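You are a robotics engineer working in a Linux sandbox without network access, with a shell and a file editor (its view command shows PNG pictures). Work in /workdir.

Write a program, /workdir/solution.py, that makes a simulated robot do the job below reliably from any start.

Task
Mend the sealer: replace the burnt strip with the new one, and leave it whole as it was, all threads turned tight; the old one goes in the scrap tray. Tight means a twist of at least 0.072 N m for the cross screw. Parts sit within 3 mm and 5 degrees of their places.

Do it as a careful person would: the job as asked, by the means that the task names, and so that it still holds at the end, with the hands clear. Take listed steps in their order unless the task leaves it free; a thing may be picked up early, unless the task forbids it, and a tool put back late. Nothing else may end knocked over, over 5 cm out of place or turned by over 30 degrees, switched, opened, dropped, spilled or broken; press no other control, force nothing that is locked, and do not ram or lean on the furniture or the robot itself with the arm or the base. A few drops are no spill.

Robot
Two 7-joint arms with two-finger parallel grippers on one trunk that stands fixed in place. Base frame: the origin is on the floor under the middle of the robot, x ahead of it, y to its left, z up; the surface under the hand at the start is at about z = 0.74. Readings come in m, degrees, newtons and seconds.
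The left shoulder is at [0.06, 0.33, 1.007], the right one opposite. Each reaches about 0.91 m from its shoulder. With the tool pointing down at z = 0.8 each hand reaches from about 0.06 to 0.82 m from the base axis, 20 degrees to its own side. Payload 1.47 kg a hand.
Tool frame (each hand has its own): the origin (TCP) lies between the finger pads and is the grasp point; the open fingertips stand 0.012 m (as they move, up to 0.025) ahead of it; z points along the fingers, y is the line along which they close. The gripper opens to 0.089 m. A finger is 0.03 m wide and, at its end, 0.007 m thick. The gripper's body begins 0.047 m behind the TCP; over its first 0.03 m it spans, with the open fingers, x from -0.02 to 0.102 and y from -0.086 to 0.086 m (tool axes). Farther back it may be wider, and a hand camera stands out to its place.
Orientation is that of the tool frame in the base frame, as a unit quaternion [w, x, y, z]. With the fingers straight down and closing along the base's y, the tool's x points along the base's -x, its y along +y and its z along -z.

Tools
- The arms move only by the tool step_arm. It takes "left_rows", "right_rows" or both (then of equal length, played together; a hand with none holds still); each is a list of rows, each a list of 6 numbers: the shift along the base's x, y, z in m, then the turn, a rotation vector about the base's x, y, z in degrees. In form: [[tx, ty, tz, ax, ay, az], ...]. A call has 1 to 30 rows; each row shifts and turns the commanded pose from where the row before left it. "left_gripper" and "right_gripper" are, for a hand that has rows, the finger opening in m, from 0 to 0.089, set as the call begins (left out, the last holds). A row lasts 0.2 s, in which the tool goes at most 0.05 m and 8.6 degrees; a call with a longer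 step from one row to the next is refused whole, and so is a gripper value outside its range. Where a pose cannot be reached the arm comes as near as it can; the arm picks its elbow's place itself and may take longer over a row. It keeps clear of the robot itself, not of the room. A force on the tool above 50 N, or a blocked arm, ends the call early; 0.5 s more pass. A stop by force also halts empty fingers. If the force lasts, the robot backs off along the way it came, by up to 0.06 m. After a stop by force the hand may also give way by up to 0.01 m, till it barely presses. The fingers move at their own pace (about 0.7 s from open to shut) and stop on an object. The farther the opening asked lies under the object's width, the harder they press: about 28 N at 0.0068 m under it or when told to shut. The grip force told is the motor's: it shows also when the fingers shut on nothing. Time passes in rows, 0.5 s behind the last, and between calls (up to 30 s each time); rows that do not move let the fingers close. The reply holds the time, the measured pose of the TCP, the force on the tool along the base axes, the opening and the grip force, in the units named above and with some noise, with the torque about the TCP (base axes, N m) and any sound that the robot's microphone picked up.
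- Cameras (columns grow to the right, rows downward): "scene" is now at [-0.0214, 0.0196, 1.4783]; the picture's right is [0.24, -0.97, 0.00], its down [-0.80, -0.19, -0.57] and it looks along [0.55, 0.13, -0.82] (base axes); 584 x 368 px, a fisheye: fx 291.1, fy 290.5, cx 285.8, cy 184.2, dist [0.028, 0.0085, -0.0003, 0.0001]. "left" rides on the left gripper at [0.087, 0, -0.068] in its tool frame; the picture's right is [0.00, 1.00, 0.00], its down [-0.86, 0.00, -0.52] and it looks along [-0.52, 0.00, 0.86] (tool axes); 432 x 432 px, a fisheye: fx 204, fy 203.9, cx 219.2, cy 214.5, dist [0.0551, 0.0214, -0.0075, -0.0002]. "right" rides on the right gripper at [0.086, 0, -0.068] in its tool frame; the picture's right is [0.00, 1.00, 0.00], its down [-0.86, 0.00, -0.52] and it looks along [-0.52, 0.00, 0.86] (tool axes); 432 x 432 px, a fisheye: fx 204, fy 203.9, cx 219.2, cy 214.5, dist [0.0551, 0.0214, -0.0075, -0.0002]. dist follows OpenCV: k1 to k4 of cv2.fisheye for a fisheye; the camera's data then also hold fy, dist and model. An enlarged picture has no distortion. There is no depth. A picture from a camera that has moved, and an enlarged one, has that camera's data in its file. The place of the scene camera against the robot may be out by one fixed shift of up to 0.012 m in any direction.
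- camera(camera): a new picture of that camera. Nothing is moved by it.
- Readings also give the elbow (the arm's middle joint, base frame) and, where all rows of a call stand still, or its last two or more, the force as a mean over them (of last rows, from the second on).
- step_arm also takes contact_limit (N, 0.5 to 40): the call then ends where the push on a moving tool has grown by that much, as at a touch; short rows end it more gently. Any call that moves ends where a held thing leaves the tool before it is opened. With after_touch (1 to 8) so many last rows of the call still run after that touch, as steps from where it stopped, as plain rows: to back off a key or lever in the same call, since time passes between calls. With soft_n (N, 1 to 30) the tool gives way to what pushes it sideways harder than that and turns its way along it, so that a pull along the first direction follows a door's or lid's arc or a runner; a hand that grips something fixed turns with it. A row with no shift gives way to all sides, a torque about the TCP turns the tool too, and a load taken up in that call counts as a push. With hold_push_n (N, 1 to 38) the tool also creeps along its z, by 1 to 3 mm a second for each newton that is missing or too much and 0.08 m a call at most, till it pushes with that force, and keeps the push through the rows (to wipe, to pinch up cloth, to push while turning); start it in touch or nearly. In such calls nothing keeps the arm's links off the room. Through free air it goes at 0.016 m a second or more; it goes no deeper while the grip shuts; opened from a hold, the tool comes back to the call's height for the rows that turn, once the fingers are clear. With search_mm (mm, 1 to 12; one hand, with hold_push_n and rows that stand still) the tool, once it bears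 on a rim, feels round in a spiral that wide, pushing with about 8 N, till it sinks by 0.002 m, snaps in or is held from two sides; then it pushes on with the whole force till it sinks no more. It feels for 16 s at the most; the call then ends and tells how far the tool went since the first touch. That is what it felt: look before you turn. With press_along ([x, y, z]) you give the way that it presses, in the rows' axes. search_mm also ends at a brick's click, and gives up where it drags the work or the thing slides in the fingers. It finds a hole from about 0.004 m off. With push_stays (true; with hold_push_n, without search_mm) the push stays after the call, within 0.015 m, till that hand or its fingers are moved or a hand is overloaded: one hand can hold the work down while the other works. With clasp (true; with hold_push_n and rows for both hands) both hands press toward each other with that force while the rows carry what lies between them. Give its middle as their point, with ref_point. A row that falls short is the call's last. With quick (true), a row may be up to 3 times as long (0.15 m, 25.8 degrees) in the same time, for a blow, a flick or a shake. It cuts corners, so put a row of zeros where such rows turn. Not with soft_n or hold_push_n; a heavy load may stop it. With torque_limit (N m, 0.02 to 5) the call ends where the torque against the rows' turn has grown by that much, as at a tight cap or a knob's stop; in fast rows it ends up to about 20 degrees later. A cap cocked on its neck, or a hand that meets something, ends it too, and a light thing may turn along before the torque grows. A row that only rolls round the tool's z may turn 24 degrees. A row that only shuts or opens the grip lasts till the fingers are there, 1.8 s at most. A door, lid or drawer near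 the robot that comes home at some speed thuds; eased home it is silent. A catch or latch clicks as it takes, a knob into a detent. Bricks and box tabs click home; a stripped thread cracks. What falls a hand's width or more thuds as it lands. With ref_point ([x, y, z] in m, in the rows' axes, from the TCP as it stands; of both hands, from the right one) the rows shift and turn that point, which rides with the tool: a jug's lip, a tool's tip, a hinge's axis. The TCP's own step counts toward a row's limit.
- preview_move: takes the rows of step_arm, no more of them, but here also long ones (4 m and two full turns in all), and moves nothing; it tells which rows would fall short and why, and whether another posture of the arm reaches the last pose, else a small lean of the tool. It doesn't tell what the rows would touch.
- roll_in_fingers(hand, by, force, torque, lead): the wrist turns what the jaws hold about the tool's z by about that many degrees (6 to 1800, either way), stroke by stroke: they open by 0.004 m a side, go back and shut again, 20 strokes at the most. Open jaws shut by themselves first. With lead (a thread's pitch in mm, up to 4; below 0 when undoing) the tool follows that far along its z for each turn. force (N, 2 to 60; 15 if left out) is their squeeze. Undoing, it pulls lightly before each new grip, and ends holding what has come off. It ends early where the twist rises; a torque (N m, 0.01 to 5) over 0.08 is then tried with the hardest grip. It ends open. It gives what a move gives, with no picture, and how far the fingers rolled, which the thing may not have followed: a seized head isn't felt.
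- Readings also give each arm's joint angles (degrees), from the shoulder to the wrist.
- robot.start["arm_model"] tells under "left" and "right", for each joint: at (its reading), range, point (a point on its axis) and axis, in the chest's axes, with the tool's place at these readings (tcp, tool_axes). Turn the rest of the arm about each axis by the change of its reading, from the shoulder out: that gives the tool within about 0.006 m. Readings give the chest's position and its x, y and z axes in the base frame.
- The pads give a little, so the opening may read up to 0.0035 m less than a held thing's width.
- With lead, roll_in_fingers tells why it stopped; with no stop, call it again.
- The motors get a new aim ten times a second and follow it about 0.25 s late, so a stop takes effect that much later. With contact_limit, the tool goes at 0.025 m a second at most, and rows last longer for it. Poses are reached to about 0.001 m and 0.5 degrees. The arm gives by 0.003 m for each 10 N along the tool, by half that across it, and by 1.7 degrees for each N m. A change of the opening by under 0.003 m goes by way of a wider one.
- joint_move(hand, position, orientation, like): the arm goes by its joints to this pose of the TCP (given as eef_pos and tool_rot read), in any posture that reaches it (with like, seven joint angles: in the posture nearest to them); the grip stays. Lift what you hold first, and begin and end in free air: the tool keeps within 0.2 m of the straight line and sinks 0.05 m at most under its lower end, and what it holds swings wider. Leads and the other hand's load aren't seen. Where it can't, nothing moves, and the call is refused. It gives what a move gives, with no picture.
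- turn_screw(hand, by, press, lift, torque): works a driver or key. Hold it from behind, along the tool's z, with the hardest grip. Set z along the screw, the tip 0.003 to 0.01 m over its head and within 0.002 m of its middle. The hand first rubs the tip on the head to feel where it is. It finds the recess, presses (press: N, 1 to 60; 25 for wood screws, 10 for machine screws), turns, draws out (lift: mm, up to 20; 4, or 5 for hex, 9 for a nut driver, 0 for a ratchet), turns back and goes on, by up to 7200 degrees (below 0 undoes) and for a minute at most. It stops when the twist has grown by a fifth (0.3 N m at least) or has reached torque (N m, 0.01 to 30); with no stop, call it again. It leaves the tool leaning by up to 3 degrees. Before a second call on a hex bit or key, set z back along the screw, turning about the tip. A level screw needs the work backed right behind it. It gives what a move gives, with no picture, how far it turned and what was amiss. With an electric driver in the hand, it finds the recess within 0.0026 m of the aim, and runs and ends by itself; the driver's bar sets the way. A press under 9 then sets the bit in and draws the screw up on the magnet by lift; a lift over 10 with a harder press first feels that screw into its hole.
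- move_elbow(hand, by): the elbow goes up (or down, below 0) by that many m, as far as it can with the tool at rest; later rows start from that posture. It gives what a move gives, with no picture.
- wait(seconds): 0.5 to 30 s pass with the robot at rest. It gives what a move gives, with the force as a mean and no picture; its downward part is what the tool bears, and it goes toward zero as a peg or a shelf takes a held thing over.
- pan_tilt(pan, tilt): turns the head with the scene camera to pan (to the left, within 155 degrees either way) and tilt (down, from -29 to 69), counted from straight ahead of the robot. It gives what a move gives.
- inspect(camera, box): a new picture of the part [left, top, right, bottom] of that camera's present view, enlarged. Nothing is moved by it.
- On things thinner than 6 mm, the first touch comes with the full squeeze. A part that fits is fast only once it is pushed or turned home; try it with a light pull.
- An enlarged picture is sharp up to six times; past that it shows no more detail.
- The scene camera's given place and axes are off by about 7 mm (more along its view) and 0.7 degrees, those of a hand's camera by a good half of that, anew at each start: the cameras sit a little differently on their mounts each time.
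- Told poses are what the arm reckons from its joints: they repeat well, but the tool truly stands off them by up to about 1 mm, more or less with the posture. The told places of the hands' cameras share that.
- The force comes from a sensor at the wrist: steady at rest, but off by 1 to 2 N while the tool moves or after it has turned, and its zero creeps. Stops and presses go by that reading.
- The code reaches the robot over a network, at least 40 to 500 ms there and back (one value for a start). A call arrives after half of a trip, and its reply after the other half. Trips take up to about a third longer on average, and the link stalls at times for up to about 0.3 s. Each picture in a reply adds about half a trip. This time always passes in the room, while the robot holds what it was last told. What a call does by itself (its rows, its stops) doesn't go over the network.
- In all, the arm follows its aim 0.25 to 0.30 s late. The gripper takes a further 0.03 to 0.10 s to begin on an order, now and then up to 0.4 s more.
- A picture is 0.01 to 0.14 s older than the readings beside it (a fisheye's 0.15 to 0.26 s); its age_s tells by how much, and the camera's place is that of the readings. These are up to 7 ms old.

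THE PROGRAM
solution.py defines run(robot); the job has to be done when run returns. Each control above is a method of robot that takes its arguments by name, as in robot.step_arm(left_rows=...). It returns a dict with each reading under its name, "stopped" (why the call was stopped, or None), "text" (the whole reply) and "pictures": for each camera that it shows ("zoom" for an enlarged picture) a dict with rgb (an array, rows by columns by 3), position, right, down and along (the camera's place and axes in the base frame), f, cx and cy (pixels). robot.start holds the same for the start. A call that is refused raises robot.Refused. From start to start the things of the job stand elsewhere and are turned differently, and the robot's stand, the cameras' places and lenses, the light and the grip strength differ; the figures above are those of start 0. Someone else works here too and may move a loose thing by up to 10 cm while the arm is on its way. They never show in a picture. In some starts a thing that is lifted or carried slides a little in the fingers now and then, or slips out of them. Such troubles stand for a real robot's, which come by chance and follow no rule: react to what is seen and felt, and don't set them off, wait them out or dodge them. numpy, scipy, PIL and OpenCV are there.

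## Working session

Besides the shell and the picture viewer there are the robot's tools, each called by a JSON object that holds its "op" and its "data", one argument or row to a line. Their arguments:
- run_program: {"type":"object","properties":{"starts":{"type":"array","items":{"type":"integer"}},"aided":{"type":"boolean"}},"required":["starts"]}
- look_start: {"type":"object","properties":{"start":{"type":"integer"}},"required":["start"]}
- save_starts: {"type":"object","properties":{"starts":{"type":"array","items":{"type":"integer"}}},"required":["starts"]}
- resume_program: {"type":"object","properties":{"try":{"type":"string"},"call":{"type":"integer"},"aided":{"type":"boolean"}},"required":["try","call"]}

Start 0 reads:
time_s: 0.0
left_eef_pos: [0.3265, 0.2167, 1.1389]
left_tool_rot: [0.0, 0.0, 1.0, 0.0]
left_ft_force: [0.0, 0.0, 0.0]
left_torque: [0.0, 0.0, 0.0]
left_opening: 0.0889
left_gripper_force: 0.3
left_joint angles: [77.3, -44.1, -30.7, 117.9, -21.3, 101.1, -130.1]
left_elbow: [0.0491, 0.5031, 1.249]
right_eef_pos: [0.4349, -0.1584, 1.0504]
right_tool_rot: [0.0, 0.0, 1.0, 0.0]
right_ft_force: [0.0, 0.0, 0.0]
right_torque: [0.0, 0.0, 0.0]
right_opening: 0.0889
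right_gripper_force: 0.1
right_joint angles: [72.8, -18.2, -41.6, 116.6, -12.2, 77.5, -144.7]
right_elbow: [0.0769, -0.392, 1.2979]
chest position: [0.0, 0.0001, 1.007]
chest axes: [[1.0, 0.0, 0.0], [0.0, 1.0, 0.0], [0.0, 0.0, 1.0]]
head pan, tilt: [13.7, 55.5]
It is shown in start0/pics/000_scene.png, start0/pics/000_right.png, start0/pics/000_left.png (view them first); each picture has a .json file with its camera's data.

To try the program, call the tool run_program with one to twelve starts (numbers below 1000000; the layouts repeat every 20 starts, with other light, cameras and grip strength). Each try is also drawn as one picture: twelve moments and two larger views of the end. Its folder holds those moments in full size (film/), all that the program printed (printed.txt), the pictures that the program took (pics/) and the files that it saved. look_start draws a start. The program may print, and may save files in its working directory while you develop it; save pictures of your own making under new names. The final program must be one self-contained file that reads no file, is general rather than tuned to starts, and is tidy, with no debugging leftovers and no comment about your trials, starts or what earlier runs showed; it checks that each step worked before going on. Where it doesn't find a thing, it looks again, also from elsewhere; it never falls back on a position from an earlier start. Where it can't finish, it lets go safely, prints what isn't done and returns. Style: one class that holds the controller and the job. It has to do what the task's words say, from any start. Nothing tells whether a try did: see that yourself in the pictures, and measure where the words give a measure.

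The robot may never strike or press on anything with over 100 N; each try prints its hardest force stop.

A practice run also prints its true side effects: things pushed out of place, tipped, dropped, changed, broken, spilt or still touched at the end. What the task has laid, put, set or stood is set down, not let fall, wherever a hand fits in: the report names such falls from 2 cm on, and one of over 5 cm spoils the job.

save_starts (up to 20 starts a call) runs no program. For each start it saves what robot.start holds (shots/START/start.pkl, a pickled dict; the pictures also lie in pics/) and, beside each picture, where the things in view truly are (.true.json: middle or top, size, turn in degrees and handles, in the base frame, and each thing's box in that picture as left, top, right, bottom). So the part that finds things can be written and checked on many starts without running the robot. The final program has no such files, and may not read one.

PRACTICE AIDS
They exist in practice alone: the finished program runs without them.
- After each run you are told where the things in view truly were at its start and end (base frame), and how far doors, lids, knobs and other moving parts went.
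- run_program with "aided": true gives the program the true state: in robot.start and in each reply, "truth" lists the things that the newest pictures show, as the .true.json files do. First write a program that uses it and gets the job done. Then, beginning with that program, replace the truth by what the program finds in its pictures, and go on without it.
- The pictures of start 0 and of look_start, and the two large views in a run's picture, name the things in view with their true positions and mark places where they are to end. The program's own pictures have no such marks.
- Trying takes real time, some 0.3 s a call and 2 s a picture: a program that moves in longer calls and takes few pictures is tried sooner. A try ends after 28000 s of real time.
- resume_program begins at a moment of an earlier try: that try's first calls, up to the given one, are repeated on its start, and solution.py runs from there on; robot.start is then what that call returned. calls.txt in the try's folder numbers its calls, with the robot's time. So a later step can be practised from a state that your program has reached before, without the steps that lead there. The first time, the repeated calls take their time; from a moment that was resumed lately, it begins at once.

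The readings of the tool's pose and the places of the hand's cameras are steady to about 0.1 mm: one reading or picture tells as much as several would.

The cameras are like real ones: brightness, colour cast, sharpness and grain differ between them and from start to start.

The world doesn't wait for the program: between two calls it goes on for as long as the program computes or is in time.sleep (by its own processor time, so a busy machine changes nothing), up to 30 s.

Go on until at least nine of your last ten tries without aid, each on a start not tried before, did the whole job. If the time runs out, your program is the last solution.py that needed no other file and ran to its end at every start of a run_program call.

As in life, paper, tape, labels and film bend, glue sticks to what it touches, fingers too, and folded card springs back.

```bash
cd /workdir; ls -laR . | head -50; for f in start0/pics/*.json; do echo $f; cat $f; echo; done; nproc; free -g; python3 -V; pip list 2>/dev/null
```

```text
.:
total 16
drwxr-xr-x  4 agent agent 4096 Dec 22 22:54 .
drwxr-xr-x 22 root  root  4096 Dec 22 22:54 ..
drwxr-xr-x  2 agent agent 4096 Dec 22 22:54 pics
drwxr-xr-x  3 agent agent 4096 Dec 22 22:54 start0

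./pics:
total 8
drwxr-xr-x 2 agent agent 4096 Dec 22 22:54 .
drwxr-xr-x 4 agent agent 4096 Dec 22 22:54 ..

./start0:
total 12
drwxr-xr-x 3 agent agent 4096 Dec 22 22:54 .
drwxr-xr-x 4 agent agent 4096 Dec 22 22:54 ..
drwxr-xr-x 2 agent agent 4096 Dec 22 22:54 pics

./start0/pics:
total 792
drwxr-xr-x 2 agent agent   4096 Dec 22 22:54 .
drwxr-xr-x 3 agent agent   4096 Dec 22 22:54 ..
-rw-r--r-- 1 agent agent    267 Jan  1  1970 000_left.json
-rw-r--r-- 1 agent agent 228028 Jan  1  1970 000_left.png
-rw-r--r-- 1 agent agent    273 Jan  1  1970 000_right.json
-rw-r--r-- 1 agent agent 258962 Jan  1  1970 000_right.png
-rw-r--r-- 1 agent agent    271 Jan  1  1970 000_scene.json
-rw-r--r-- 1 agent agent 297715 Jan  1  1970 000_scene.png
start0/pics/000_left.json
{"position": [0.2389, 0.2167, 1.2052], "right": [0.0, 1.0, -0.0002], "down": [0.8554, 0.0001, 0.518], "along": [0.518, -0.0002, -0.8554], "f": 204.0, "cx": 219.2, "cy": 214.5, "fy": 203.9, "dist": [0.0551, 0.0214, -0.0075, -0.0002], "model": "fisheye", "age_s": 0.19}
start0/pics/000_right.json
{"position": [0.3487, -0.1586, 1.1175], "right": [-0.0003, 1.0, 0.0001], "down": [0.8556, 0.0001, 0.5176], "along": [0.5176, 0.0003, -0.8556], "f": 204.0, "cx": 219.2, "cy": 214.5, "fy": 203.9, "dist": [0.0551, 0.0214, -0.0075, -0.0002], "model": "fisheye", "age_s": 0.222}
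start0/pics/000_scene.json
{"position": [-0.0214, 0.0196, 1.4783], "right": [0.2362, -0.9717, 0.0], "down": [-0.8011, -0.1947, -0.566], "along": [0.55, 0.1337, -0.8244], "f": 291.1, "cx": 285.8, "cy": 184.2, "fy": 290.5, "dist": [0.028, 0.0085, -0.0003, 0.0001], "model": "fisheye", "age_s": 0.191}
2
               total        used        free      shared  buff/cache   available
Mem:               3           0           3           0           0           3
Swap:              0           0           0
Python 3.13.15
```

View /workdir/start0/pics/000_scene.png

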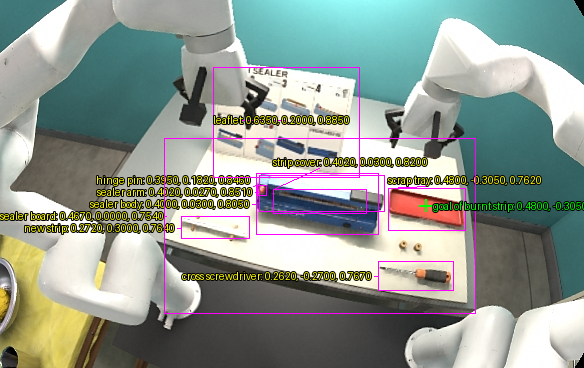

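View /workdir/start0/pics/000_right.png

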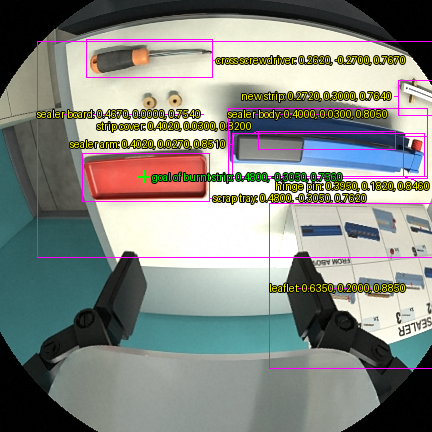

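View /workdir/start0/pics/000_left.png

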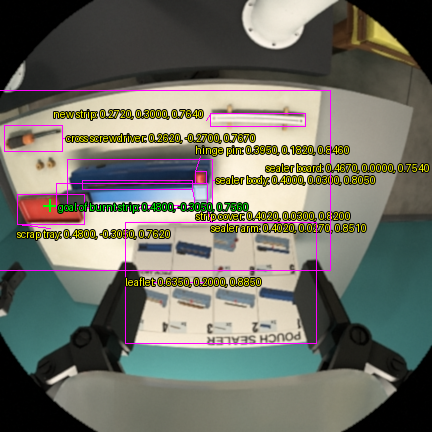

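{"op": "save_starts", "data": {
  "starts": [0,1,2,3,4,5,6,7,8,9,10,11,12,13,14,15,16,17,18,19]
}}

```text
shots/0: start.pkl, pics/000_scene.true.json, pics/000_right.true.json, pics/000_left.true.json
shots/1: start.pkl, pics/000_scene.true.json, pics/000_right.true.json, pics/000_left.true.json
shots/2: start.pkl, pics/000_scene.true.json, pics/000_right.true.json, pics/000_left.true.json
shots/3: start.pkl, pics/000_scene.true.json, pics/000_right.true.json, pics/000_left.true.json
shots/4: start.pkl, pics/000_scene.true.json, pics/000_right.true.json, pics/000_left.true.json
shots/5: start.pkl, pics/000_scene.true.json, pics/000_right.true.json, pics/000_left.true.json
shots/6: start.pkl, pics/000_scene.true.json, pics/000_right.true.json, pics/000_left.true.json
shots/7: start.pkl, pics/000_scene.true.json, pics/000_right.true.json, pics/000_left.true.json
shots/8: start.pkl, pics/000_scene.true.json, pics/000_right.true.json, pics/000_left.true.json
shots/9: start.pkl, pics/000_scene.true.json, pics/000_right.true.json, pics/000_left.true.json
shots/10: start.pkl, pics/000_scene.true.json, pics/000_right.true.json, pics/000_left.true.json
shots/11: start.pkl, pics/000_scene.true.json, pics/000_right.true.json, pics/000_left.true.json
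shots/12: start.pkl, pics/000_scene.true.json, pics/000_right.true.json, pics/000_left.true.json
shots/13: start.pkl, pics/000_scene.true.json, pics/000_right.true.json, pics/000_left.true.json
shots/14: start.pkl, pics/000_scene.true.json, pics/000_right.true.json, pics/000_left.true.json
shots/15: start.pkl, pics/000_scene.true.json, pics/000_right.true.json, pics/000_left.true.json
shots/16: start.pkl, pics/000_scene.true.json, pics/000_right.true.json, pics/000_left.true.json
shots/17: start.pkl, pics/000_scene.true.json, pics/000_right.true.json, pics/000_left.true.json
shots/18: start.pkl, pics/000_scene.true.json, pics/000_right.true.json, pics/000_left.true.json
shots/19: start.pkl, pics/000_scene.true.json, pics/000_right.true.json, pics/000_left.true.json
```

```bash
cd /workdir; python3 -c "import numpy, scipy, cv2, PIL; print(numpy.__version__, scipy.__version__, cv2.__version__, PIL.__version__)"; python3 -c "import matplotlib; print(matplotlib.__version__)"
```

```text
2.3.5 1.16.1 4.12.0 12.3.0Traceback (most recent call last):
  File "<string>", line 1, in <module>
    import matplotlib; print(matplotlib.__version__)
    ^^^^^^^^^^^^^^^^^
ModuleNotFoundError: No module named 'matplotlib'
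```

```bash
cd /workdir; ls shots/0 shots/0/pics; cat shots/0/pics/000_scene.true.json; echo; python3 -c "
import pickle, numpy as np
d=pickle.load(open('shots/0/start.pkl','rb'))
for k,v in d.items():
    if k=='pictures':
        for c,p in v.items(): print(c,{a:(b.shape if a=='rgb' else b) for a,b in p.items()})
    else: print(k,':',v)
"
```

```text
shots/0:
pics
start.pkl

shots/0/pics:
000_left.json
000_left.png
000_left.true.json
000_right.json
000_right.png
000_right.true.json
000_scene.json
000_scene.png
000_scene.true.json
{"time_s": 0.0, "things": [{"name": "new strip", "centre": [0.272, 0.3, 0.764], "size": [0.2, 0.016, 0.008], "yaw": -90.0, "tilt": 0, "foot_top_z": [0.76, 0.768], "box": [181, 216, 249, 238]}, {"name": "strip cover", "centre": [0.402, 0.03, 0.82], "size": [0.258, 0.028, 0.012], "yaw": -90.0, "tilt": 0, "foot_top_z": [0.814, 0.826], "box": [273, 189, 366, 213]}, {"name": "sealer arm", "centre": [0.402, 0.027, 0.851], "size": [0.331, 0.034, 0.043], "yaw": -90.0, "tilt": 0, "foot_top_z": [0.83, 0.873], "box": [259, 175, 384, 211]}, {"name": "hinge pin", "centre": [0.395, 0.182, 0.846], "size": [0.018, 0.018, 0.062], "yaw": -90.0, "tilt": 92, "foot_top_z": [0.836, 0.856], "box": [257, 185, 266, 195]}, {"name": "sealer scrap", "top": [0.48, -0.305, 0.756], "size": [0.244, 0.079], "yaw": -90.0}, {"name": "sealer body", "centre": [0.4, 0.03, 0.805], "size": [0.34, 0.087, 0.106], "yaw": -90.0, "tilt": 0, "foot_top_z": [0.752, 0.858], "box": [256, 173, 378, 234]}, {"name": "scrap tray", "centre": [0.48, -0.305, 0.762], "size": [0.25, 0.085, 0.02], "yaw": -90.0, "tilt": 0, "foot_top_z": [0.752, 0.772], "box": [388, 188, 465, 230]}, {"name": "sealer board", "centre": [0.467, 0.0, 0.754], "size": [0.88, 0.53, 0.028], "yaw": -90.0, "tilt": 0, "foot_top_z":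 [0.74, 0.768], "box": [164, 138, 475, 313]}, {"name": "cross screwdriver", "centre": [0.262, -0.27, 0.767], "size": [0.204, 0.034, 0.031], "yaw": 90.0, "tilt": 0, "foot_top_z": [0.752, 0.783], "handles": [[0.262, -0.326, 0.767]], "box": [378, 261, 453, 290]}, {"name": "leaflet", "centre": [0.635, 0.2, 0.885], "size": [0.42, 0.193, 0.265], "yaw": -90.0, "tilt": 0, "foot_top_z": [0.752, 1.017], "box": [213, 67, 359, 177]}]}
stopped : None
text : time_s: 0.0
left_eef_pos: [0.3265, 0.2167, 1.1389]
left_tool_rot: [0.0, 0.0, 1.0, 0.0]
left_ft_force: [0.0, 0.0, 0.0]
left_torque: [0.0, 0.0, 0.0]
left_opening: 0.0889
left_gripper_force: 0.3
left_joint angles: [77.3, -44.1, -30.7, 117.9, -21.3, 101.1, -130.1]
left_elbow: [0.0491, 0.5031, 1.249]
right_eef_pos: [0.4349, -0.1584, 1.0504]
right_tool_rot: [0.0, 0.0, 1.0, 0.0]
right_ft_force: [0.0, 0.0, 0.0]
right_torque: [0.0, 0.0, 0.0]
right_opening: 0.0889
right_gripper_force: 0.1
right_joint angles: [72.8, -18.2, -41.6, 116.6, -12.2, 77.5, -144.7]
right_elbow: [0.0769, -0.392, 1.2979]
chest position: [0.0, 0.0001, 1.007]
chest axes: [[1.0, 0.0, 0.0], [0.0, 1.0, 0.0], [0.0, 0.0, 1.0]]
head pan, tilt: [13.7, 55.5]
time_s : 0.0
left_eef_pos : [0.3265, 0.2167, 1.1389]
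left_tool_rot : [0.0, 0.0, 1.0, 0.0]
left_ft_force : [0.0, 0.0, 0.0]
left_torque : [0.0, 0.0, 0.0]
left_opening : 0.0889
left_gripper_force : 0.3
left_joint angles : [77.3, -44.1, -30.7, 117.9, -21.3, 101.1, -130.1]
left_elbow : [0.0491, 0.5031, 1.249]
right_eef_pos : [0.4349, -0.1584, 1.0504]
right_tool_rot : [0.0, 0.0, 1.0, 0.0]
right_ft_force : [0.0, 0.0, 0.0]
right_torque : [0.0, 0.0, 0.0]
right_opening : 0.0889
right_gripper_force : 0.1
right_joint angles : [72.8, -18.2, -41.6, 116.6, -12.2, 77.5, -144.7]
right_elbow : [0.0769, -0.392, 1.2979]
chest position : [0.0, 0.0001, 1.007]
chest axes : [[1.0, 0.0, 0.0], [0.0, 1.0, 0.0], [0.0, 0.0, 1.0]]
head pan, tilt : [13.7, 55.5]
scene {'position': array([-0.0214,  0.0196,  1.4783]), 'right': array([ 0.2362, -0.9717,  0.    ]), 'down': array([-0.8011, -0.1947, -0.566 ]), 'along': array([ 0.55  ,  0.1337, -0.8244]), 'f': 291.1, 'cx': 285.8, 'cy': 184.2, 'fy': 290.5, 'dist': array([ 0.028 ,  0.0085, -0.0003,  0.0001]), 'model': 'fisheye', 'age_s': 0.191, 'rgb': (368, 584, 3)}
right {'position': array([ 0.3487, -0.1586,  1.1175]), 'right': array([-3.e-04,  1.e+00,  1.e-04]), 'down': array([8.556e-01, 1.000e-04, 5.176e-01]), 'along': array([ 5.176e-01,  3.000e-04, -8.556e-01]), 'f': 204.0, 'cx': 219.2, 'cy': 214.5, 'fy': 203.9, 'dist': array([ 0.0551,  0.0214, -0.0075, -0.0002]), 'model': 'fisheye', 'age_s': 0.222, 'rgb': (432, 432, 3)}
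left {'position': array([0.2389, 0.2167, 1.2052]), 'right': array([ 0.e+00,  1.e+00, -2.e-04]), 'down': array([8.554e-01, 1.000e-04, 5.180e-01]), 'along': array([ 5.180e-01, -2.000e-04, -8.554e-01]), 'f': 204.0, 'cx': 219.2, 'cy': 214.5, 'fy': 203.9, 'dist': array([ 0.0551,  0.0214, -0.0075, -0.0002]), 'model': 'fisheye', 'age_s': 0.19, 'rgb': (432, 432, 3)}
arm_model : {'left': {'at': [77.33, -44.11, -30.73, 117.91, -21.26, 101.11, -130.08], 'range': [[-175.0, 175.0], [-116.0, 118.0], [-175.0, 175.0], [-3.0, 181.0], [-175.0, 175.0], [-95.0, 178.0], [-175.0, 175.0]], 'point': [[0.06, 0.33, 0.0], [0.06, 0.33, 0.0], [0.0153, 0.529, 0.2104], [0.0485, 0.5033, 0.2418], [0.2774, 0.2748, 0.3786], [0.2774, 0.2748, 0.3786], [0.3264, 0.2167, 0.2816]], 'axis': [[0.0, 0.0, -1.0], [0.9756, 0.2194, 0.0], [0.1527, -0.6791, -0.718], [0.7581, 0.5466, -0.3557], [-0.6317, 0.7509, -0.1927], [0.7652, 0.6438, 0.0001], [0.0, -0.0001, 1.0]], 'slides': [False, False, False, False, False, False, False], 'tcp': [0.3264, 0.2167, 0.1318], 'tool_axes': [[-1.0, 0.0001, 0.0], [0.0001, 1.0, 0.0001], [0.0, 0.0001, -1.0]]}, 'right': {'at': [72.81, -18.16, -41.63, 116.61, -12.22, 77.48, -144.67], 'range': [[-175.0, 175.0], [-116.0, 118.0], [-175.0, 175.0], [-3.0, 181.0], [-175.0, 175.0], [-95.0, 178.0], [-175.0, 175.0]], 'point': [[0.06, -0.33, 0.0], [0.06, -0.33, 0.0], [0.033, -0.4173, 0.2784], [0.0773, -0.3919, 0.2906], [0.373, -0.2025, 0.2901], [0.373, -0.2025, 0.2901], [0.435, -0.1586, 0.1931]], 'axis': [[0.0, 0.0, 1.0], [-0.9554, 0.2955, 0.0], [-0.0921, -0.2978, 0.9502], [-0.5275, 0.8239, 0.2071], [0.7963, 0.5645, -0.2173], [-0.5782, 0.8159, 0.0005], [-0.0006, 0.0001, -1.0]], 'slides': [False, False, False, False, False, False, False], 'tcp': [0.4349, -0.1585, 0.0433], 'tool_axes': [[-1.0, 0.0, 0.0006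], [0.0, 1.0, 0.0001], [-0.0006, 0.0001, -1.0]]}}
```

```bash
cd /workdir; mkdir -p v; python3 -c "
import cv2, numpy as np
for g in range(2):
    ims=[cv2.imread(f'shots/{i}/pics/000_scene.png') for i in range(g*10,g*10+10)]
    ims+= [np.zeros_like(ims[0])]*2
    rows=[np.hstack(ims[r*3:r*3+3]) for r in range(4)]
    cv2.imwrite(f'v/scenes{g}.png',np.vstack(rows))
"
```

```text
(no output)
```

View /workdir/v/scenes0.png

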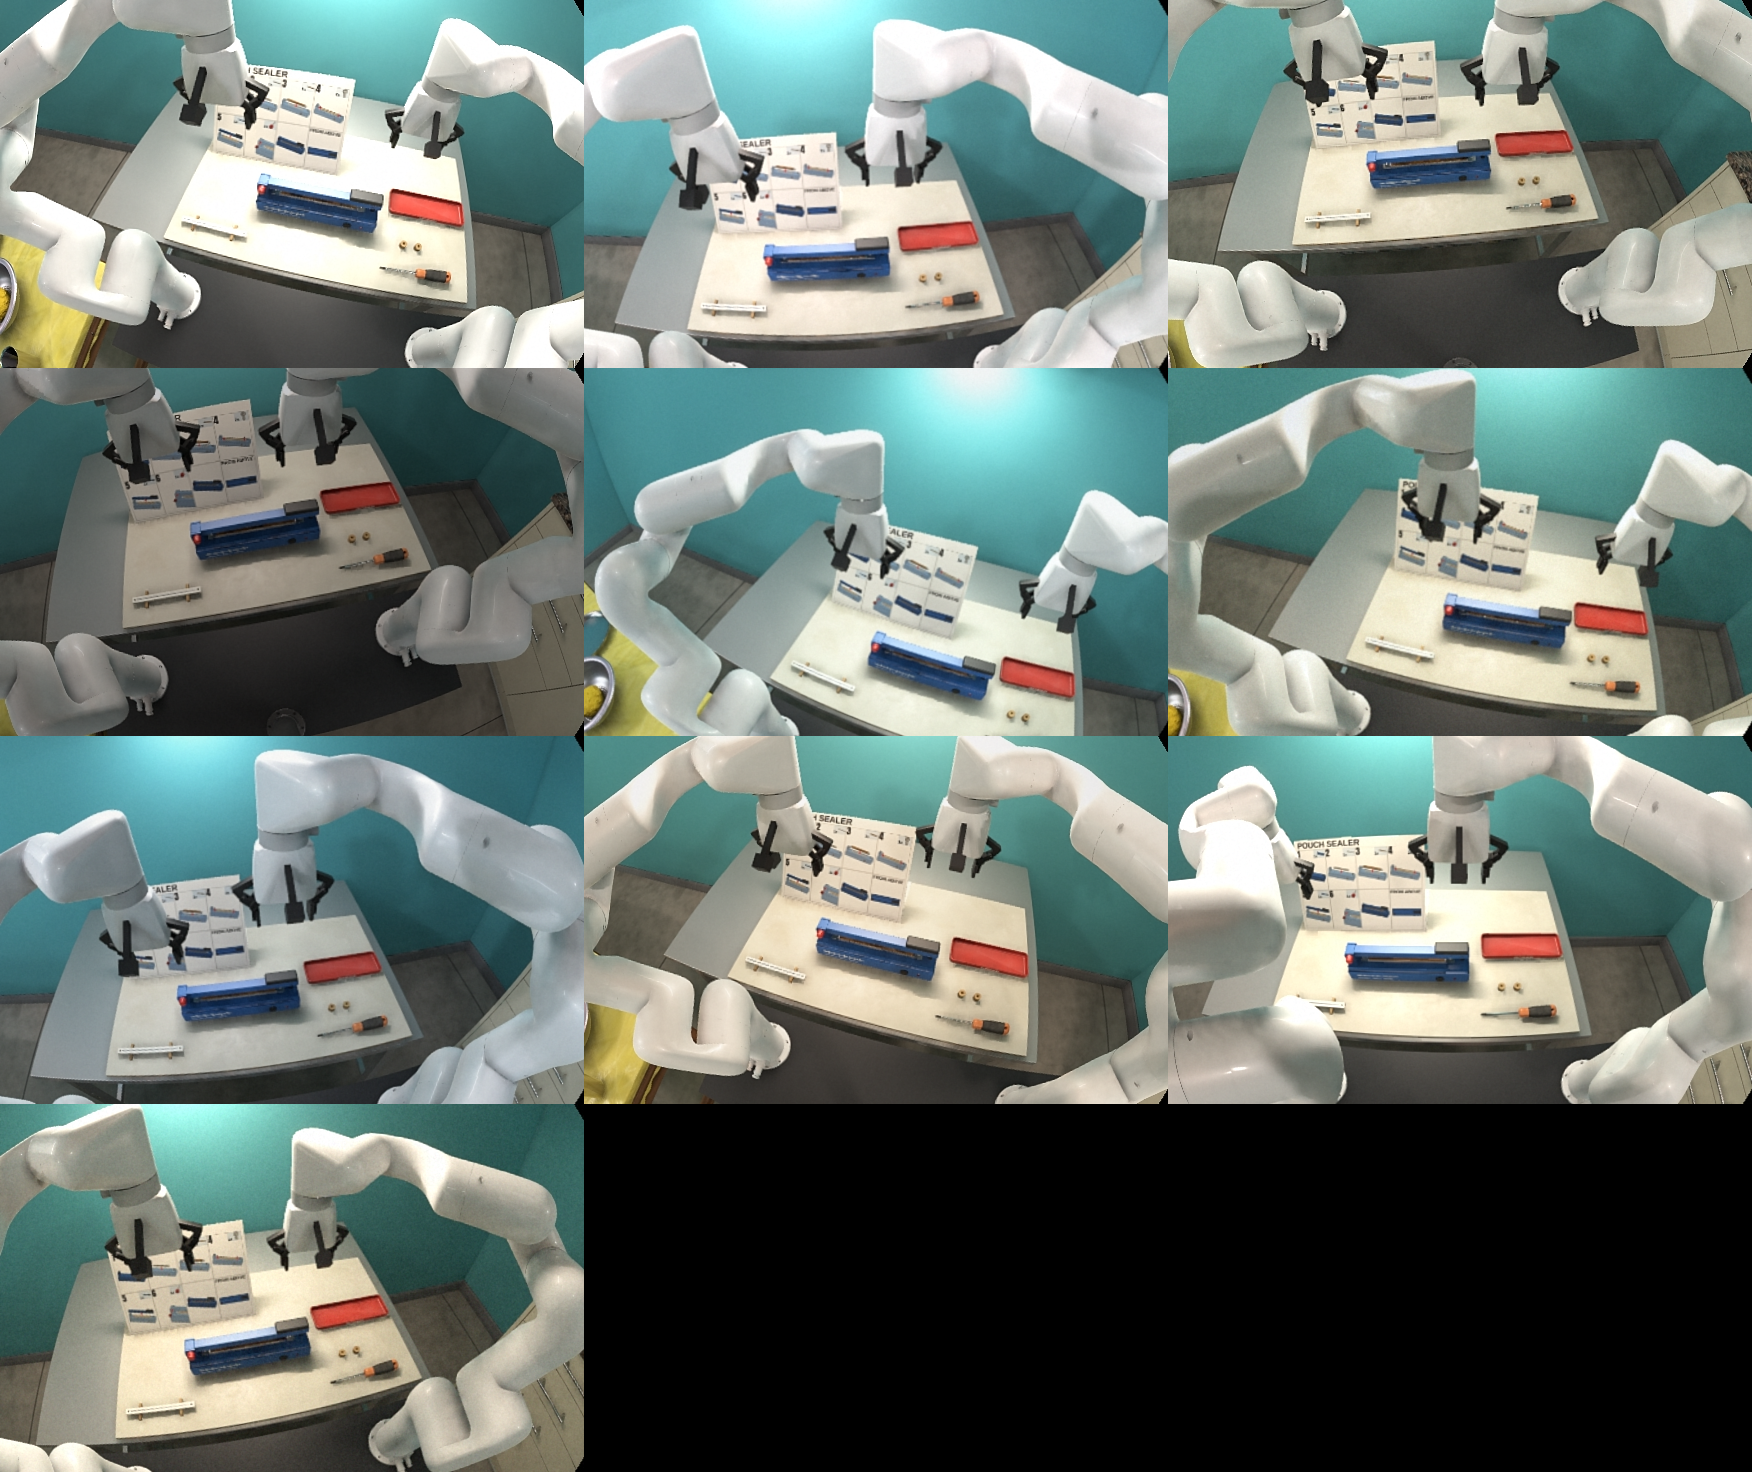

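```bash
cd /workdir; python3 -c "
import json,pickle
for i in range(20):
    T={}
    for c in ['scene','left','right']:
        for t in json.load(open(f'shots/{i}/pics/000_{c}.true.json'))['things']: T[t['name']]=t
    d=pickle.load(open(f'shots/{i}/start.pkl','rb'))
    print(i,'L',d['left_eef_pos'],'R',d['right_eef_pos'],d['head pan, tilt'],d['chest position'])
    print('   ',' | '.join(f\"{n.split()[-1]} {T[n]['centre']} {T[n]['yaw']}\" for n in ['sealer board','sealer body','hinge pin','new strip','scrap tray','cross screwdriver','leaflet'] if n in T), set(T)-{'sealer board','sealer body','hinge pin','new strip','scrap tray','cross screwdriver','leaflet','strip cover','sealer arm','sealer scrap'})
"
```

```text
0 L [0.3265, 0.2167, 1.1389] R [0.4349, -0.1584, 1.0504] [13.7, 55.5] [0.0, 0.0001, 1.007]
    board [0.467, 0.0, 0.754] -90.0 | body [0.4, 0.03, 0.805] -90.0 | pin [0.395, 0.182, 0.846] -90.0 | strip [0.272, 0.3, 0.764] -90.0 | tray [0.48, -0.305, 0.762] -90.0 | screwdriver [0.262, -0.27, 0.767] 90.0 | leaflet [0.635, 0.2, 0.885] -90.0 set()
1 L [0.326, 0.2165, 1.1558] R [0.3834, -0.078, 1.1198] [-4.6, 44.7] [0.0001, -0.0, 1.007]
    board [0.467, 0.05, 0.754] -90.0 | body [0.4, 0.08, 0.805] -90.0 | pin [0.395, 0.232, 0.846] -90.0 | strip [0.272, 0.35, 0.764] -90.0 | tray [0.48, -0.255, 0.762] -90.0 | screwdriver [0.262, -0.22, 0.767] 90.0 | leaflet [0.635, 0.25, 0.885] -90.0 set()
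2 L [0.3592, 0.1545, 1.1557] R [0.3697, -0.1289, 1.111] [-5.5, 58.6] [-0.0, 0.0, 1.0069]
    board [0.517, 0.0, 0.754] -90.0 | body [0.451, 0.03, 0.805] -90.0 | pin [0.445, 0.182, 0.846] -90.0 | strip [0.322, 0.3, 0.764] -90.0 | tray [0.53, -0.305, 0.762] -90.0 | screwdriver [0.312, -0.27, 0.767] 90.0 set()
3 L [0.3697, 0.1306, 1.1083] R [0.3673, -0.1362, 1.0813] [-11.4, 61.8] [-0.0, 0.0001, 1.0069]
    board [0.467, -0.05, 0.754] -90.0 | body [0.4, -0.02, 0.805] -90.0 | pin [0.395, 0.132, 0.846] -90.0 | strip [0.272, 0.25, 0.764] -90.0 | tray [0.48, -0.355, 0.762] -90.0 | screwdriver [0.262, -0.32, 0.767] 90.0 | leaflet [0.635, 0.15, 0.885] -90.0 set()
4 L [0.4032, 0.2274, 1.102] R [0.4269, -0.1787, 1.0754] [23.2, 39.2] [0.0001, -0.0001, 1.0071]
    board [0.467, 0.0, 0.754] -90.0 | body [0.401, 0.03, 0.805] -90.0 | pin [0.395, 0.182, 0.846] -90.0 | strip [0.272, 0.3, 0.764] -90.0 | tray [0.48, -0.305, 0.762] -90.0 | screwdriver [0.262, -0.27, 0.767] 90.0 | leaflet [0.635, 0.2, 0.885] -90.0 set()
5 L [0.372, 0.1232, 1.1307] R [0.3987, -0.2346, 1.0732] [12.3, 46.9] [0.0, 0.0001, 1.0071]
    board [0.467, -0.05, 0.754] -90.0 | body [0.4, -0.02, 0.805] -90.0 | pin [0.395, 0.132, 0.846] -90.0 | strip [0.272, 0.25, 0.764] -90.0 | tray [0.48, -0.355, 0.762] -90.0 | screwdriver [0.262, -0.32, 0.767] 90.0 | leaflet [0.635, 0.15, 0.885] -90.0 set()
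6 L [0.3567, 0.1616, 1.1054] R [0.3809, -0.0913, 1.1532] [-9.3, 42.6] [0.0001, -0.0001, 1.0069]
    board [0.517, 0.0, 0.754] -90.0 | body [0.451, 0.03, 0.805] -90.0 | pin [0.445, 0.182, 0.846] -90.0 | strip [0.322, 0.3, 0.764] -90.0 | screwdriver [0.312, -0.27, 0.767] 90.0 | leaflet [0.685, 0.2, 0.885] -90.0 set()
7 L [0.3585, 0.2925, 1.1084] R [0.4624, -0.0117, 1.0925] [15.8, 52.1] [0.0, 0.0001, 1.0068]
    board [0.467, 0.1, 0.754] -90.0 | body [0.401, 0.13, 0.805] -90.0 | pin [0.395, 0.282, 0.846] -90.0 | strip [0.272, 0.4, 0.764] -90.0 | tray [0.48, -0.205, 0.762] -90.0 | screwdriver [0.262, -0.17, 0.767] 90.0 | leaflet [0.635, 0.3, 0.885] -90.0 set()
8 L [0.3924, 0.3621, 1.0847] R [0.3917, -0.0036, 1.1258] [0.2, 50.7] [-0.0, 0.0, 1.0071]
    board [0.467, 0.1, 0.754] -90.0 | body [0.401, 0.13, 0.805] -90.0 | pin [0.395, 0.282, 0.846] -90.0 | strip [0.272, 0.4, 0.764] -90.0 | tray [0.48, -0.205, 0.762] -90.0 | screwdriver [0.262, -0.17, 0.767] 90.0 | leaflet [0.635, 0.3, 0.885] -90.0 set()
9 L [0.3768, 0.1066, 1.1578] R [0.4274, -0.1781, 1.0688] [-12.8, 49.3] [-0.0, -0.0001, 1.0071]
    board [0.467, -0.05, 0.754] -90.0 | body [0.4, -0.02, 0.805] -90.0 | pin [0.395, 0.132, 0.846] -90.0 | strip [0.272, 0.25, 0.764] -90.0 | tray [0.48, -0.355, 0.762] -90.0 | screwdriver [0.262, -0.32, 0.767] 90.0 | leaflet [0.635, 0.15, 0.885] -90.0 set()
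10 L [0.3954, 0.2406, 1.0779] R [0.3592, -0.1563, 1.1241] [-15.3, 51.3] [0.0001, -0.0001, 1.007]
    board [0.467, 0.0, 0.754] -90.0 | body [0.4, 0.03, 0.805] -90.0 | pin [0.395, 0.182, 0.846] -90.0 | strip [0.272, 0.3, 0.764] -90.0 | tray [0.48, -0.305, 0.762] -90.0 | screwdriver [0.262, -0.27, 0.767] 90.0 | leaflet [0.635, 0.2, 0.885] -90.0 set()
11 L [0.3862, 0.255, 1.0505] R [0.3726, -0.1185, 1.1362] [-3.3, 52.1] [-0.0001, 0.0, 1.007]
    board [0.467, 0.0, 0.754] -90.0 | body [0.401, 0.03, 0.805] -90.0 | pin [0.395, 0.182, 0.846] -90.0 | strip [0.272, 0.3, 0.764] -90.0 | tray [0.48, -0.305, 0.762] -90.0 | screwdriver [0.262, -0.27, 0.767] 90.0 | leaflet [0.635, 0.2, 0.885] -90.0 set()
12 L [0.4278, 0.1764, 1.0656] R [0.3644, -0.1425, 1.0792] [2.4, 57.2] [0.0002, 0.0, 1.0068]
    board [0.467, 0.0, 0.754] -90.0 | body [0.401, 0.03, 0.805] -90.0 | pin [0.395, 0.182, 0.846] -90.0 | strip [0.272, 0.3, 0.764] -90.0 | tray [0.48, -0.305, 0.762] -90.0 | screwdriver [0.262, -0.27, 0.767] 90.0 | leaflet [0.635, 0.2, 0.885] -90.0 set()
13 L [0.3945, 0.2418, 1.077] R [0.3773, -0.1042, 1.0831] [21.6, 58.3] [0.0001, -0.0, 1.007]
    board [0.517, 0.05, 0.754] -90.0 | body [0.451, 0.08, 0.805] -90.0 | pin [0.445, 0.232, 0.846] -90.0 | strip [0.322, 0.35, 0.764] -90.0 | tray [0.53, -0.255, 0.762] -90.0 | screwdriver [0.312, -0.22, 0.767] 90.0 | leaflet [0.685, 0.25, 0.885] -90.0 set()
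14 L [0.3515, 0.1717, 1.0957] R [0.3824, -0.0865, 1.0971] [-8.2, 61.7] [-0.0001, -0.0001, 1.007]
    board [0.467, 0.0, 0.754] -90.0 | body [0.4, 0.03, 0.805] -90.0 | pin [0.395, 0.182, 0.846] -90.0 | strip [0.272, 0.3, 0.764] -90.0 | tray [0.48, -0.305, 0.762] -90.0 | screwdriver [0.262, -0.27, 0.767] 90.0 | leaflet [0.635, 0.2, 0.885] -90.0 set()
15 L [0.3727, 0.1197, 1.1106] R [0.3554, -0.1635, 1.1369] [-6.4, 56.9] [-0.0001, -0.0001, 1.007]
    board [0.567, -0.05, 0.754] -90.0 | body [0.5, -0.02, 0.805] -90.0 | pin [0.495, 0.132, 0.846] -90.0 | strip [0.372, 0.25, 0.764] -90.0 | screwdriver [0.362, -0.32, 0.767] 90.0 | leaflet [0.735, 0.15, 0.885] -90.0 set()
16 L [0.3773, 0.103, 1.1052] R [0.3461, -0.1835, 1.1342] [0.1, 60.2] [-0.0001, 0.0, 1.007]
    board [0.467, -0.05, 0.754] -90.0 | body [0.4, -0.02, 0.805] -90.0 | pin [0.395, 0.132, 0.846] -90.0 | strip [0.272, 0.25, 0.764] -90.0 | tray [0.48, -0.355, 0.762] -90.0 | screwdriver [0.262, -0.32, 0.767] 90.0 | leaflet [0.635, 0.15, 0.885] -90.0 set()
17 L [0.389, 0.2519, 1.1079] R [0.4345, -0.1597, 1.0622] [-1.6, 58.5] [0.0, -0.0001, 1.0069]
    board [0.517, 0.0, 0.754] -90.0 | body [0.45, 0.03, 0.805] -90.0 | pin [0.445, 0.182, 0.846] -90.0 | strip [0.322, 0.3, 0.764] -90.0 | tray [0.53, -0.305, 0.762] -90.0 | screwdriver [0.312, -0.27, 0.767] 90.0 | leaflet [0.685, 0.2, 0.885] -90.0 set()
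18 L [0.4359, 0.1545, 1.0598] R [0.3384, -0.1974, 1.1179] [1.6, 55.3] [-0.0001, -0.0002, 1.0072]
    board [0.567, -0.05, 0.754] -90.0 | body [0.5, -0.02, 0.805] -90.0 | pin [0.495, 0.132, 0.846] -90.0 | strip [0.372, 0.25, 0.764] -90.0 | screwdriver [0.362, -0.32, 0.767] 90.0 | leaflet [0.735, 0.15, 0.885] -90.0 set()
19 L [0.4323, 0.1653, 1.0728] R [0.3635, -0.1465, 1.1343] [-2.7, 53.3] [0.0, 0.0002, 1.0072]
    board [0.567, -0.05, 0.754] -90.0 | body [0.5, -0.02, 0.805] -90.0 | pin [0.495, 0.132, 0.846] -90.0 | strip [0.372, 0.25, 0.764] -90.0 | screwdriver [0.362, -0.32, 0.767] 90.0 | leaflet [0.735, 0.15, 0.885] -90.0 set()
```

```bash
cd /workdir; cat > solution.py <<'EOF'
import numpy as np, cv2
def run(robot):
    r=robot.step_arm(left_rows=[[-0.01,0.03,0.0,0,0,0]]*8, right_rows=[[-0.01,-0.03,0.01,0,0,0]]*8)
    print(r['text'])
    print(r.keys(), r['pictures'].keys())
    r=robot.camera(camera='scene')
    print(r['text'])
    for box in ([205,55,365,185],[213,65,293,125],[283,70,363,130],[208,112,288,172],[278,115,358,175],[250,165,390,245],[250,165,320,225],[320,175,390,235],[175,200,255,250],[375,230,455,295]):
        r=robot.inspect(camera='scene',box=box)
        print(r['text'], {k:(v.shape if k=='rgb' else v) for k,v in r['pictures']['zoom'].items()})
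EOF
```

```text
(no output)
```

{"op": "run_program", "data": {
  "starts": [0],
  "aided": true
}}

```text
start 0: the program ran to its end; ended at 8 s after 12 calls; force stops 0; side effects: none; picture: runs/002_start0/film.png
truly, at the start (base frame, m): new strip middle [0.272, 0.3, 0.764], turned -90.0 degrees; strip cover middle [0.402, 0.03, 0.82], turned -90.0 degrees; sealer arm middle [0.402, 0.027, 0.851], turned -90.0 degrees; hinge pin middle [0.395, 0.182, 0.846], turned -90.0 degrees; sealer scrap top [0.48, -0.305, 0.756], turned -90.0 degrees; sealer body middle [0.4, 0.03, 0.805], turned -90.0 degrees; scrap tray middle [0.48, -0.305, 0.762], turned -90.0 degrees; sealer board middle [0.467, 0.0, 0.754], turned -90.0 degrees; cross screwdriver middle [0.262, -0.27, 0.767], turned 90.0 degrees; leaflet middle [0.635, 0.2, 0.885], turned -90.0 degrees
truly, at the end (base frame, m): new strip middle [0.272, 0.3, 0.764], turned -90.0 degrees; strip cover middle [0.402, 0.03, 0.82], turned -90.0 degrees; sealer arm middle [0.402, 0.027, 0.851], turned -90.0 degrees; hinge pin middle [0.395, 0.182, 0.846], turned -90.0 degrees; sealer scrap top [0.48, -0.305, 0.756], turned -90.0 degrees; cross screwdriver middle [0.262, -0.27, 0.767], turned 90.0 degrees; scrap tray middle [0.48, -0.305, 0.762], turned -90.0 degrees
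532.5, 'cy': 933.3, 'age_s': 0.2, 'rgb': (584, 584, 3)}
6.80 times; it has an f, cx and cy of its own {'position': array([-0.0214,  0.0196,  1.4783]), 'right': array([ 0.2362, -0.9717,  0.    ]), 'down': array([-0.8011, -0.1947, -0.566 ]), 'along': array([ 0.55  ,  0.1337, -0.8244]), 'f': 1980.6, 'cx': 20.2, 'cy': 896.6, 'age_s': 0.195, 'rgb': (584, 584, 3)}
7.01 times; it has an f, cx and cy of its own {'position': array([-0.0214,  0.0196,  1.4783]), 'right': array([ 0.2362, -0.9717,  0.    ]), 'down': array([-0.8011, -0.1947, -0.566 ]), 'along': array([ 0.55  ,  0.1337, -0.8244]), 'f': 2039.3, 'cx': 568.3, 'cy': 598.8, 'age_s': 0.212, 'rgb': (584, 584, 3)}
7.05 times; it has an f, cx and cy of its own {'position': array([-0.0214,  0.0196,  1.4783]), 'right': array([ 0.2362, -0.9717,  0.    ]), 'down': array([-0.8011, -0.1947, -0.566 ]), 'along': array([ 0.55  ,  0.1337, -0.8244]), 'f': 2052.0, 'cx': 55.7, 'cy': 577.8, 'age_s': 0.206, 'rgb': (584, 584, 3)}
3.99 times; it has an f, cx and cy of its own {'position': array([-0.0214,  0.0196,  1.4783]), 'right': array([ 0.2362, -0.9717,  0.    ]), 'down': array([-0.8011, -0.1947, -0.566 ]), 'along': array([ 0.55  ,  0.1337, -0.8244]), 'f': 1160.9, 'cx': 145.0, 'cy': 203.7, 'age_s': 0.2, 'rgb': (584, 584, 3)}
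7.48 times; it has an f, cx and cy of its own {'position': array([-0.0214,  0.0196,  1.4783]), 'right': array([ 0.2362, -0.9717,  0.    ]), 'down': array([-0.8011, -0.1947, -0.566 ]), 'along': array([ 0.55  ,  0.1337, -0.8244]), 'f': 2178.6, 'cx': 297.6, 'cy': 209.6, 'age_s': 0.208, 'rgb': (584, 584, 3)}
7.48 times; it has an f, cx and cy of its own {'position': array([-0.0214,  0.0196,  1.4783]), 'right': array([ 0.2362, -0.9717,  0.    ]), 'down': array([-0.8011, -0.1947, -0.566 ]), 'along': array([ 0.55  ,  0.1337, -0.8244]), 'f': 2178.6, 'cx': -246.4, 'cy': 127.8, 'age_s': 0.202, 'rgb': (584, 584, 3)}
6.72 times; it has an f, cx and cy of its own {'position': array([-0.0214,  0.0196,  1.4783]), 'right': array([ 0.2362, -0.9717,  0.    ]), 'down': array([-0.8011, -0.1947, -0.566 ]), 'along': array([ 0.55  ,  0.1337, -0.8244]), 'f': 1956.8, 'cx': 791.9, 'cy': 2.8, 'age_s': 0.219, 'rgb': (584, 584, 3)}
5.50 times; it has an f, cx and cy of its own {'position': array([-0.0214,  0.0196,  1.4783]), 'right': array([ 0.2362, -0.9717,  0.    ]), 'down': array([-0.8011, -0.1947, -0.566 ]), 'along': array([ 0.55  ,  0.1337, -0.8244]), 'f': 1601.9, 'cx': -509.7, 'cy': -198.1, 'age_s': 0.19, 'rgb': (584, 584, 3)}
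```

```bash
cd /workdir; ls -R runs/002_start0 | head -80; head -c 3000 runs/002_start0/printed.txt; cat runs/002_start0/calls.txt
```

```text
runs/002_start0:
calls.txt
film
film.png
pics
printed.txt
solution.py

runs/002_start0/film:
00_0s.png
01_0s.png
02_0s.png
03_3s.png
04_3s.png
05_3s.png
06_3s.png
07_3s.png
08_3s.png
09_8s.png
10_8s.png
11_8s.png

runs/002_start0/pics:
000_left.json
000_left.png
000_right.json
000_right.png
000_scene.json
000_scene.png
002_scene.json
002_scene.png
003_zoom.json
003_zoom.png
004_zoom.json
004_zoom.png
005_zoom.json
005_zoom.png
006_zoom.json
006_zoom.png
007_zoom.json
007_zoom.png
008_zoom.json
008_zoom.png
009_zoom.json
009_zoom.png
010_zoom.json
010_zoom.png
011_zoom.json
011_zoom.png
012_zoom.json
012_zoom.png
time_s: 2.5
left_eef_pos: [0.2464, 0.4566, 1.1384]
left_tool_rot: [0.0, 0.0, 1.0, -0.001]
left_ft_force: [0.0, -0.3, -0.1]
left_torque: [0.05, -0.01, 0.0]
left_opening: 0.0889
left_gripper_force: 0.1
left_joint angles: [62.2, -74.6, -28.5, 120.2, -35.0, 126.7, -148.8]
left_elbow: [-0.0439, 0.5809, 1.1289]
right_eef_pos: [0.3546, -0.3984, 1.1301]
right_tool_rot: [0.0, 0.0, 1.0, 0.001]
right_ft_force: [0.1, -0.1, 0.3]
right_torque: [0.01, 0.02, 0.0]
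right_opening: 0.0889
right_gripper_force: 0.0
right_joint angles: [55.4, -49.2, -37.6, 117.2, -28.3, 103.6, -158.5]
right_elbow: [-0.0239, -0.5079, 1.2301]
left joints allow a turn about the tool's z of: [70.0, -360.0]
right joints allow a turn about the tool's z of: [360.0, -70.0]
chest position: [0.0, 0.0001, 1.007]
chest axes: [[1.0, 0.0, 0.0], [0.0, 1.0, 0.0], [0.0, 0.0, 1.0]]
head pan, tilt: [13.7, 55.5]
dict_keys(['stopped', 'text', 'time_s', 'left_eef_pos', 'left_tool_rot', 'left_ft_force', 'left_torque', 'left_opening', 'left_gripper_force', 'left_joint angles', 'left_elbow', 'right_eef_pos', 'right_tool_rot', 'right_ft_force', 'right_torque', 'right_opening', 'right_gripper_force', 'right_joint angles', 'right_elbow', "left joints allow a turn about the tool's z of", "right joints allow a turn about the tool's z of", 'chest position', 'chest axes', 'head pan, tilt', 'truth', 'pictures']) dict_keys([])
taken
3.35 times; it has an f, cx and cy of its own {'position': array([-0.0214,  0.0196,  1.4783]), 'right': array([ 0.2362, -0.9717,  0.    ]), 'down': array([-0.8011, -0.1947, -0.566 ]), 'along': array([ 0.55  ,  0.1337, -0.8244]), 'f': 974.1, 'cx': 294.8, 'cy': 527.0, 'age_s': 0.216, 'rgb': (584, 584, 3)}
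6.80 times; it has an f, cx and cy of its own {'position': array([-0.0214,  0.0196,  1.4783]), 'right': array([ 0.2362, -0.9717,  0.    ]), 'down': array([-0.8011, -0.1947, -0.566 ]), 'along': array([ 0.55  ,  0.1337, -0.8244]), 'f': 1980.6, 'cx': 532.5, 'cy': 933.3, 'age_s': 0.2, 'rgb': (584, 584, 3)}
6.80 times; it has an f, cx and cy of its own {'position': array([-0.0214,  0.0196,  1.4783]), 'right': array([ 0.2362, -0.9717,  0.    ]), 'down': array([-0.8011, -0.1947, -0.566 ]), 'along': array([ 0.55  ,  0.1337, -0.8244]), 'f': 1980.6, 'cx': 20.2, 'cy': 896.6, 'age_s': 0.195, 'rgb': (584, 584, 3)}
7.01 times; it has an f, cx and cy of its own {'position': array([-0.0214,  0.0196,  1.4783]), 'right': array([ 0.2362, -0.9717,  0.    ]), 'down': array([-0.8011, -0.1947, -0.566 ]), 'along': array([ 0.55  ,  0.1337, -0.8244]), 'f': 2039.3, 'cx': 568.3, 'cy': 598.8, 'age_s': 0.212, 'rgb': (584, 584, 3)}
7.05 times; it has an f, cx and cy of its own {'position': array([-0.0214,  0.0196,  1.4783]), 'right': array([ 0.2362, -0.9717,  0.    ]), 'down': array([-0.8011, -0.1947, -0.566 ]), 'along': array([ 0.55  ,  0.1337, -0.8244]), 'f': 2052.0, 'cx': 55.7, 'cy': 577.8, 'age_s': 0.206, 'rgb': (584, 584, 3)}
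3.99 times; it has an f, cx and cy of its own {'position': array([-0.0214,  0.0196,  1.4783]1 2.5 s step_arm
2 2.8 s camera
3 3.2 s inspect
4 3.7 s inspect
5 4.1 s inspect
6 4.6 s inspect
7 5.0 s inspect
8 5.5 s inspect
9 5.9 s inspect
10 6.4 s inspect
11 6.8 s inspect
12 7.3 s inspect
```

```bash
cd /workdir; cat > mont.py <<'EOF'
import sys, cv2, numpy as np
def mont(out, files, cols=3, size=None, label=True):
    ims=[cv2.imread(f) if isinstance(f,str) else f for f in files]
    if size: ims=[cv2.resize(i,(size,int(i.shape[0]*size/i.shape[1])),interpolation=cv2.INTER_AREA if size<i.shape[1] else cv2.INTER_CUBIC) for i in ims]
    H=max(i.shape[0] for i in ims); W=max(i.shape[1] for i in ims)
    n=len(ims); rows=(n+cols-1)//cols
    M=np.zeros((rows*H,cols*W,3),np.uint8)
    for k,i in enumerate(ims):
        r,c=divmod(k,cols); M[r*H:r*H+i.shape[0],c*W:c*W+i.shape[1]]=i
        if label and isinstance(files[k],str): cv2.putText(M,files[k].split('/')[-1][:-4],(c*W+3,r*H+14),0,0.5,(0,255,255),1)
    cv2.imwrite(out,M)
if __name__=='__main__':
    mont(sys.argv[1],sys.argv[4:],int(sys.argv[2]),int(sys.argv[3]) or None)
EOF
python3 mont.py v/a.png 2 800 runs/002_start0/pics/00[4-7]_zoom.png; python3 mont.py v/b.png 3 0 runs/002_start0/pics/00[389]_zoom.png runs/002_start0/pics/01*_zoom.png
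```

```text
(no output)
```

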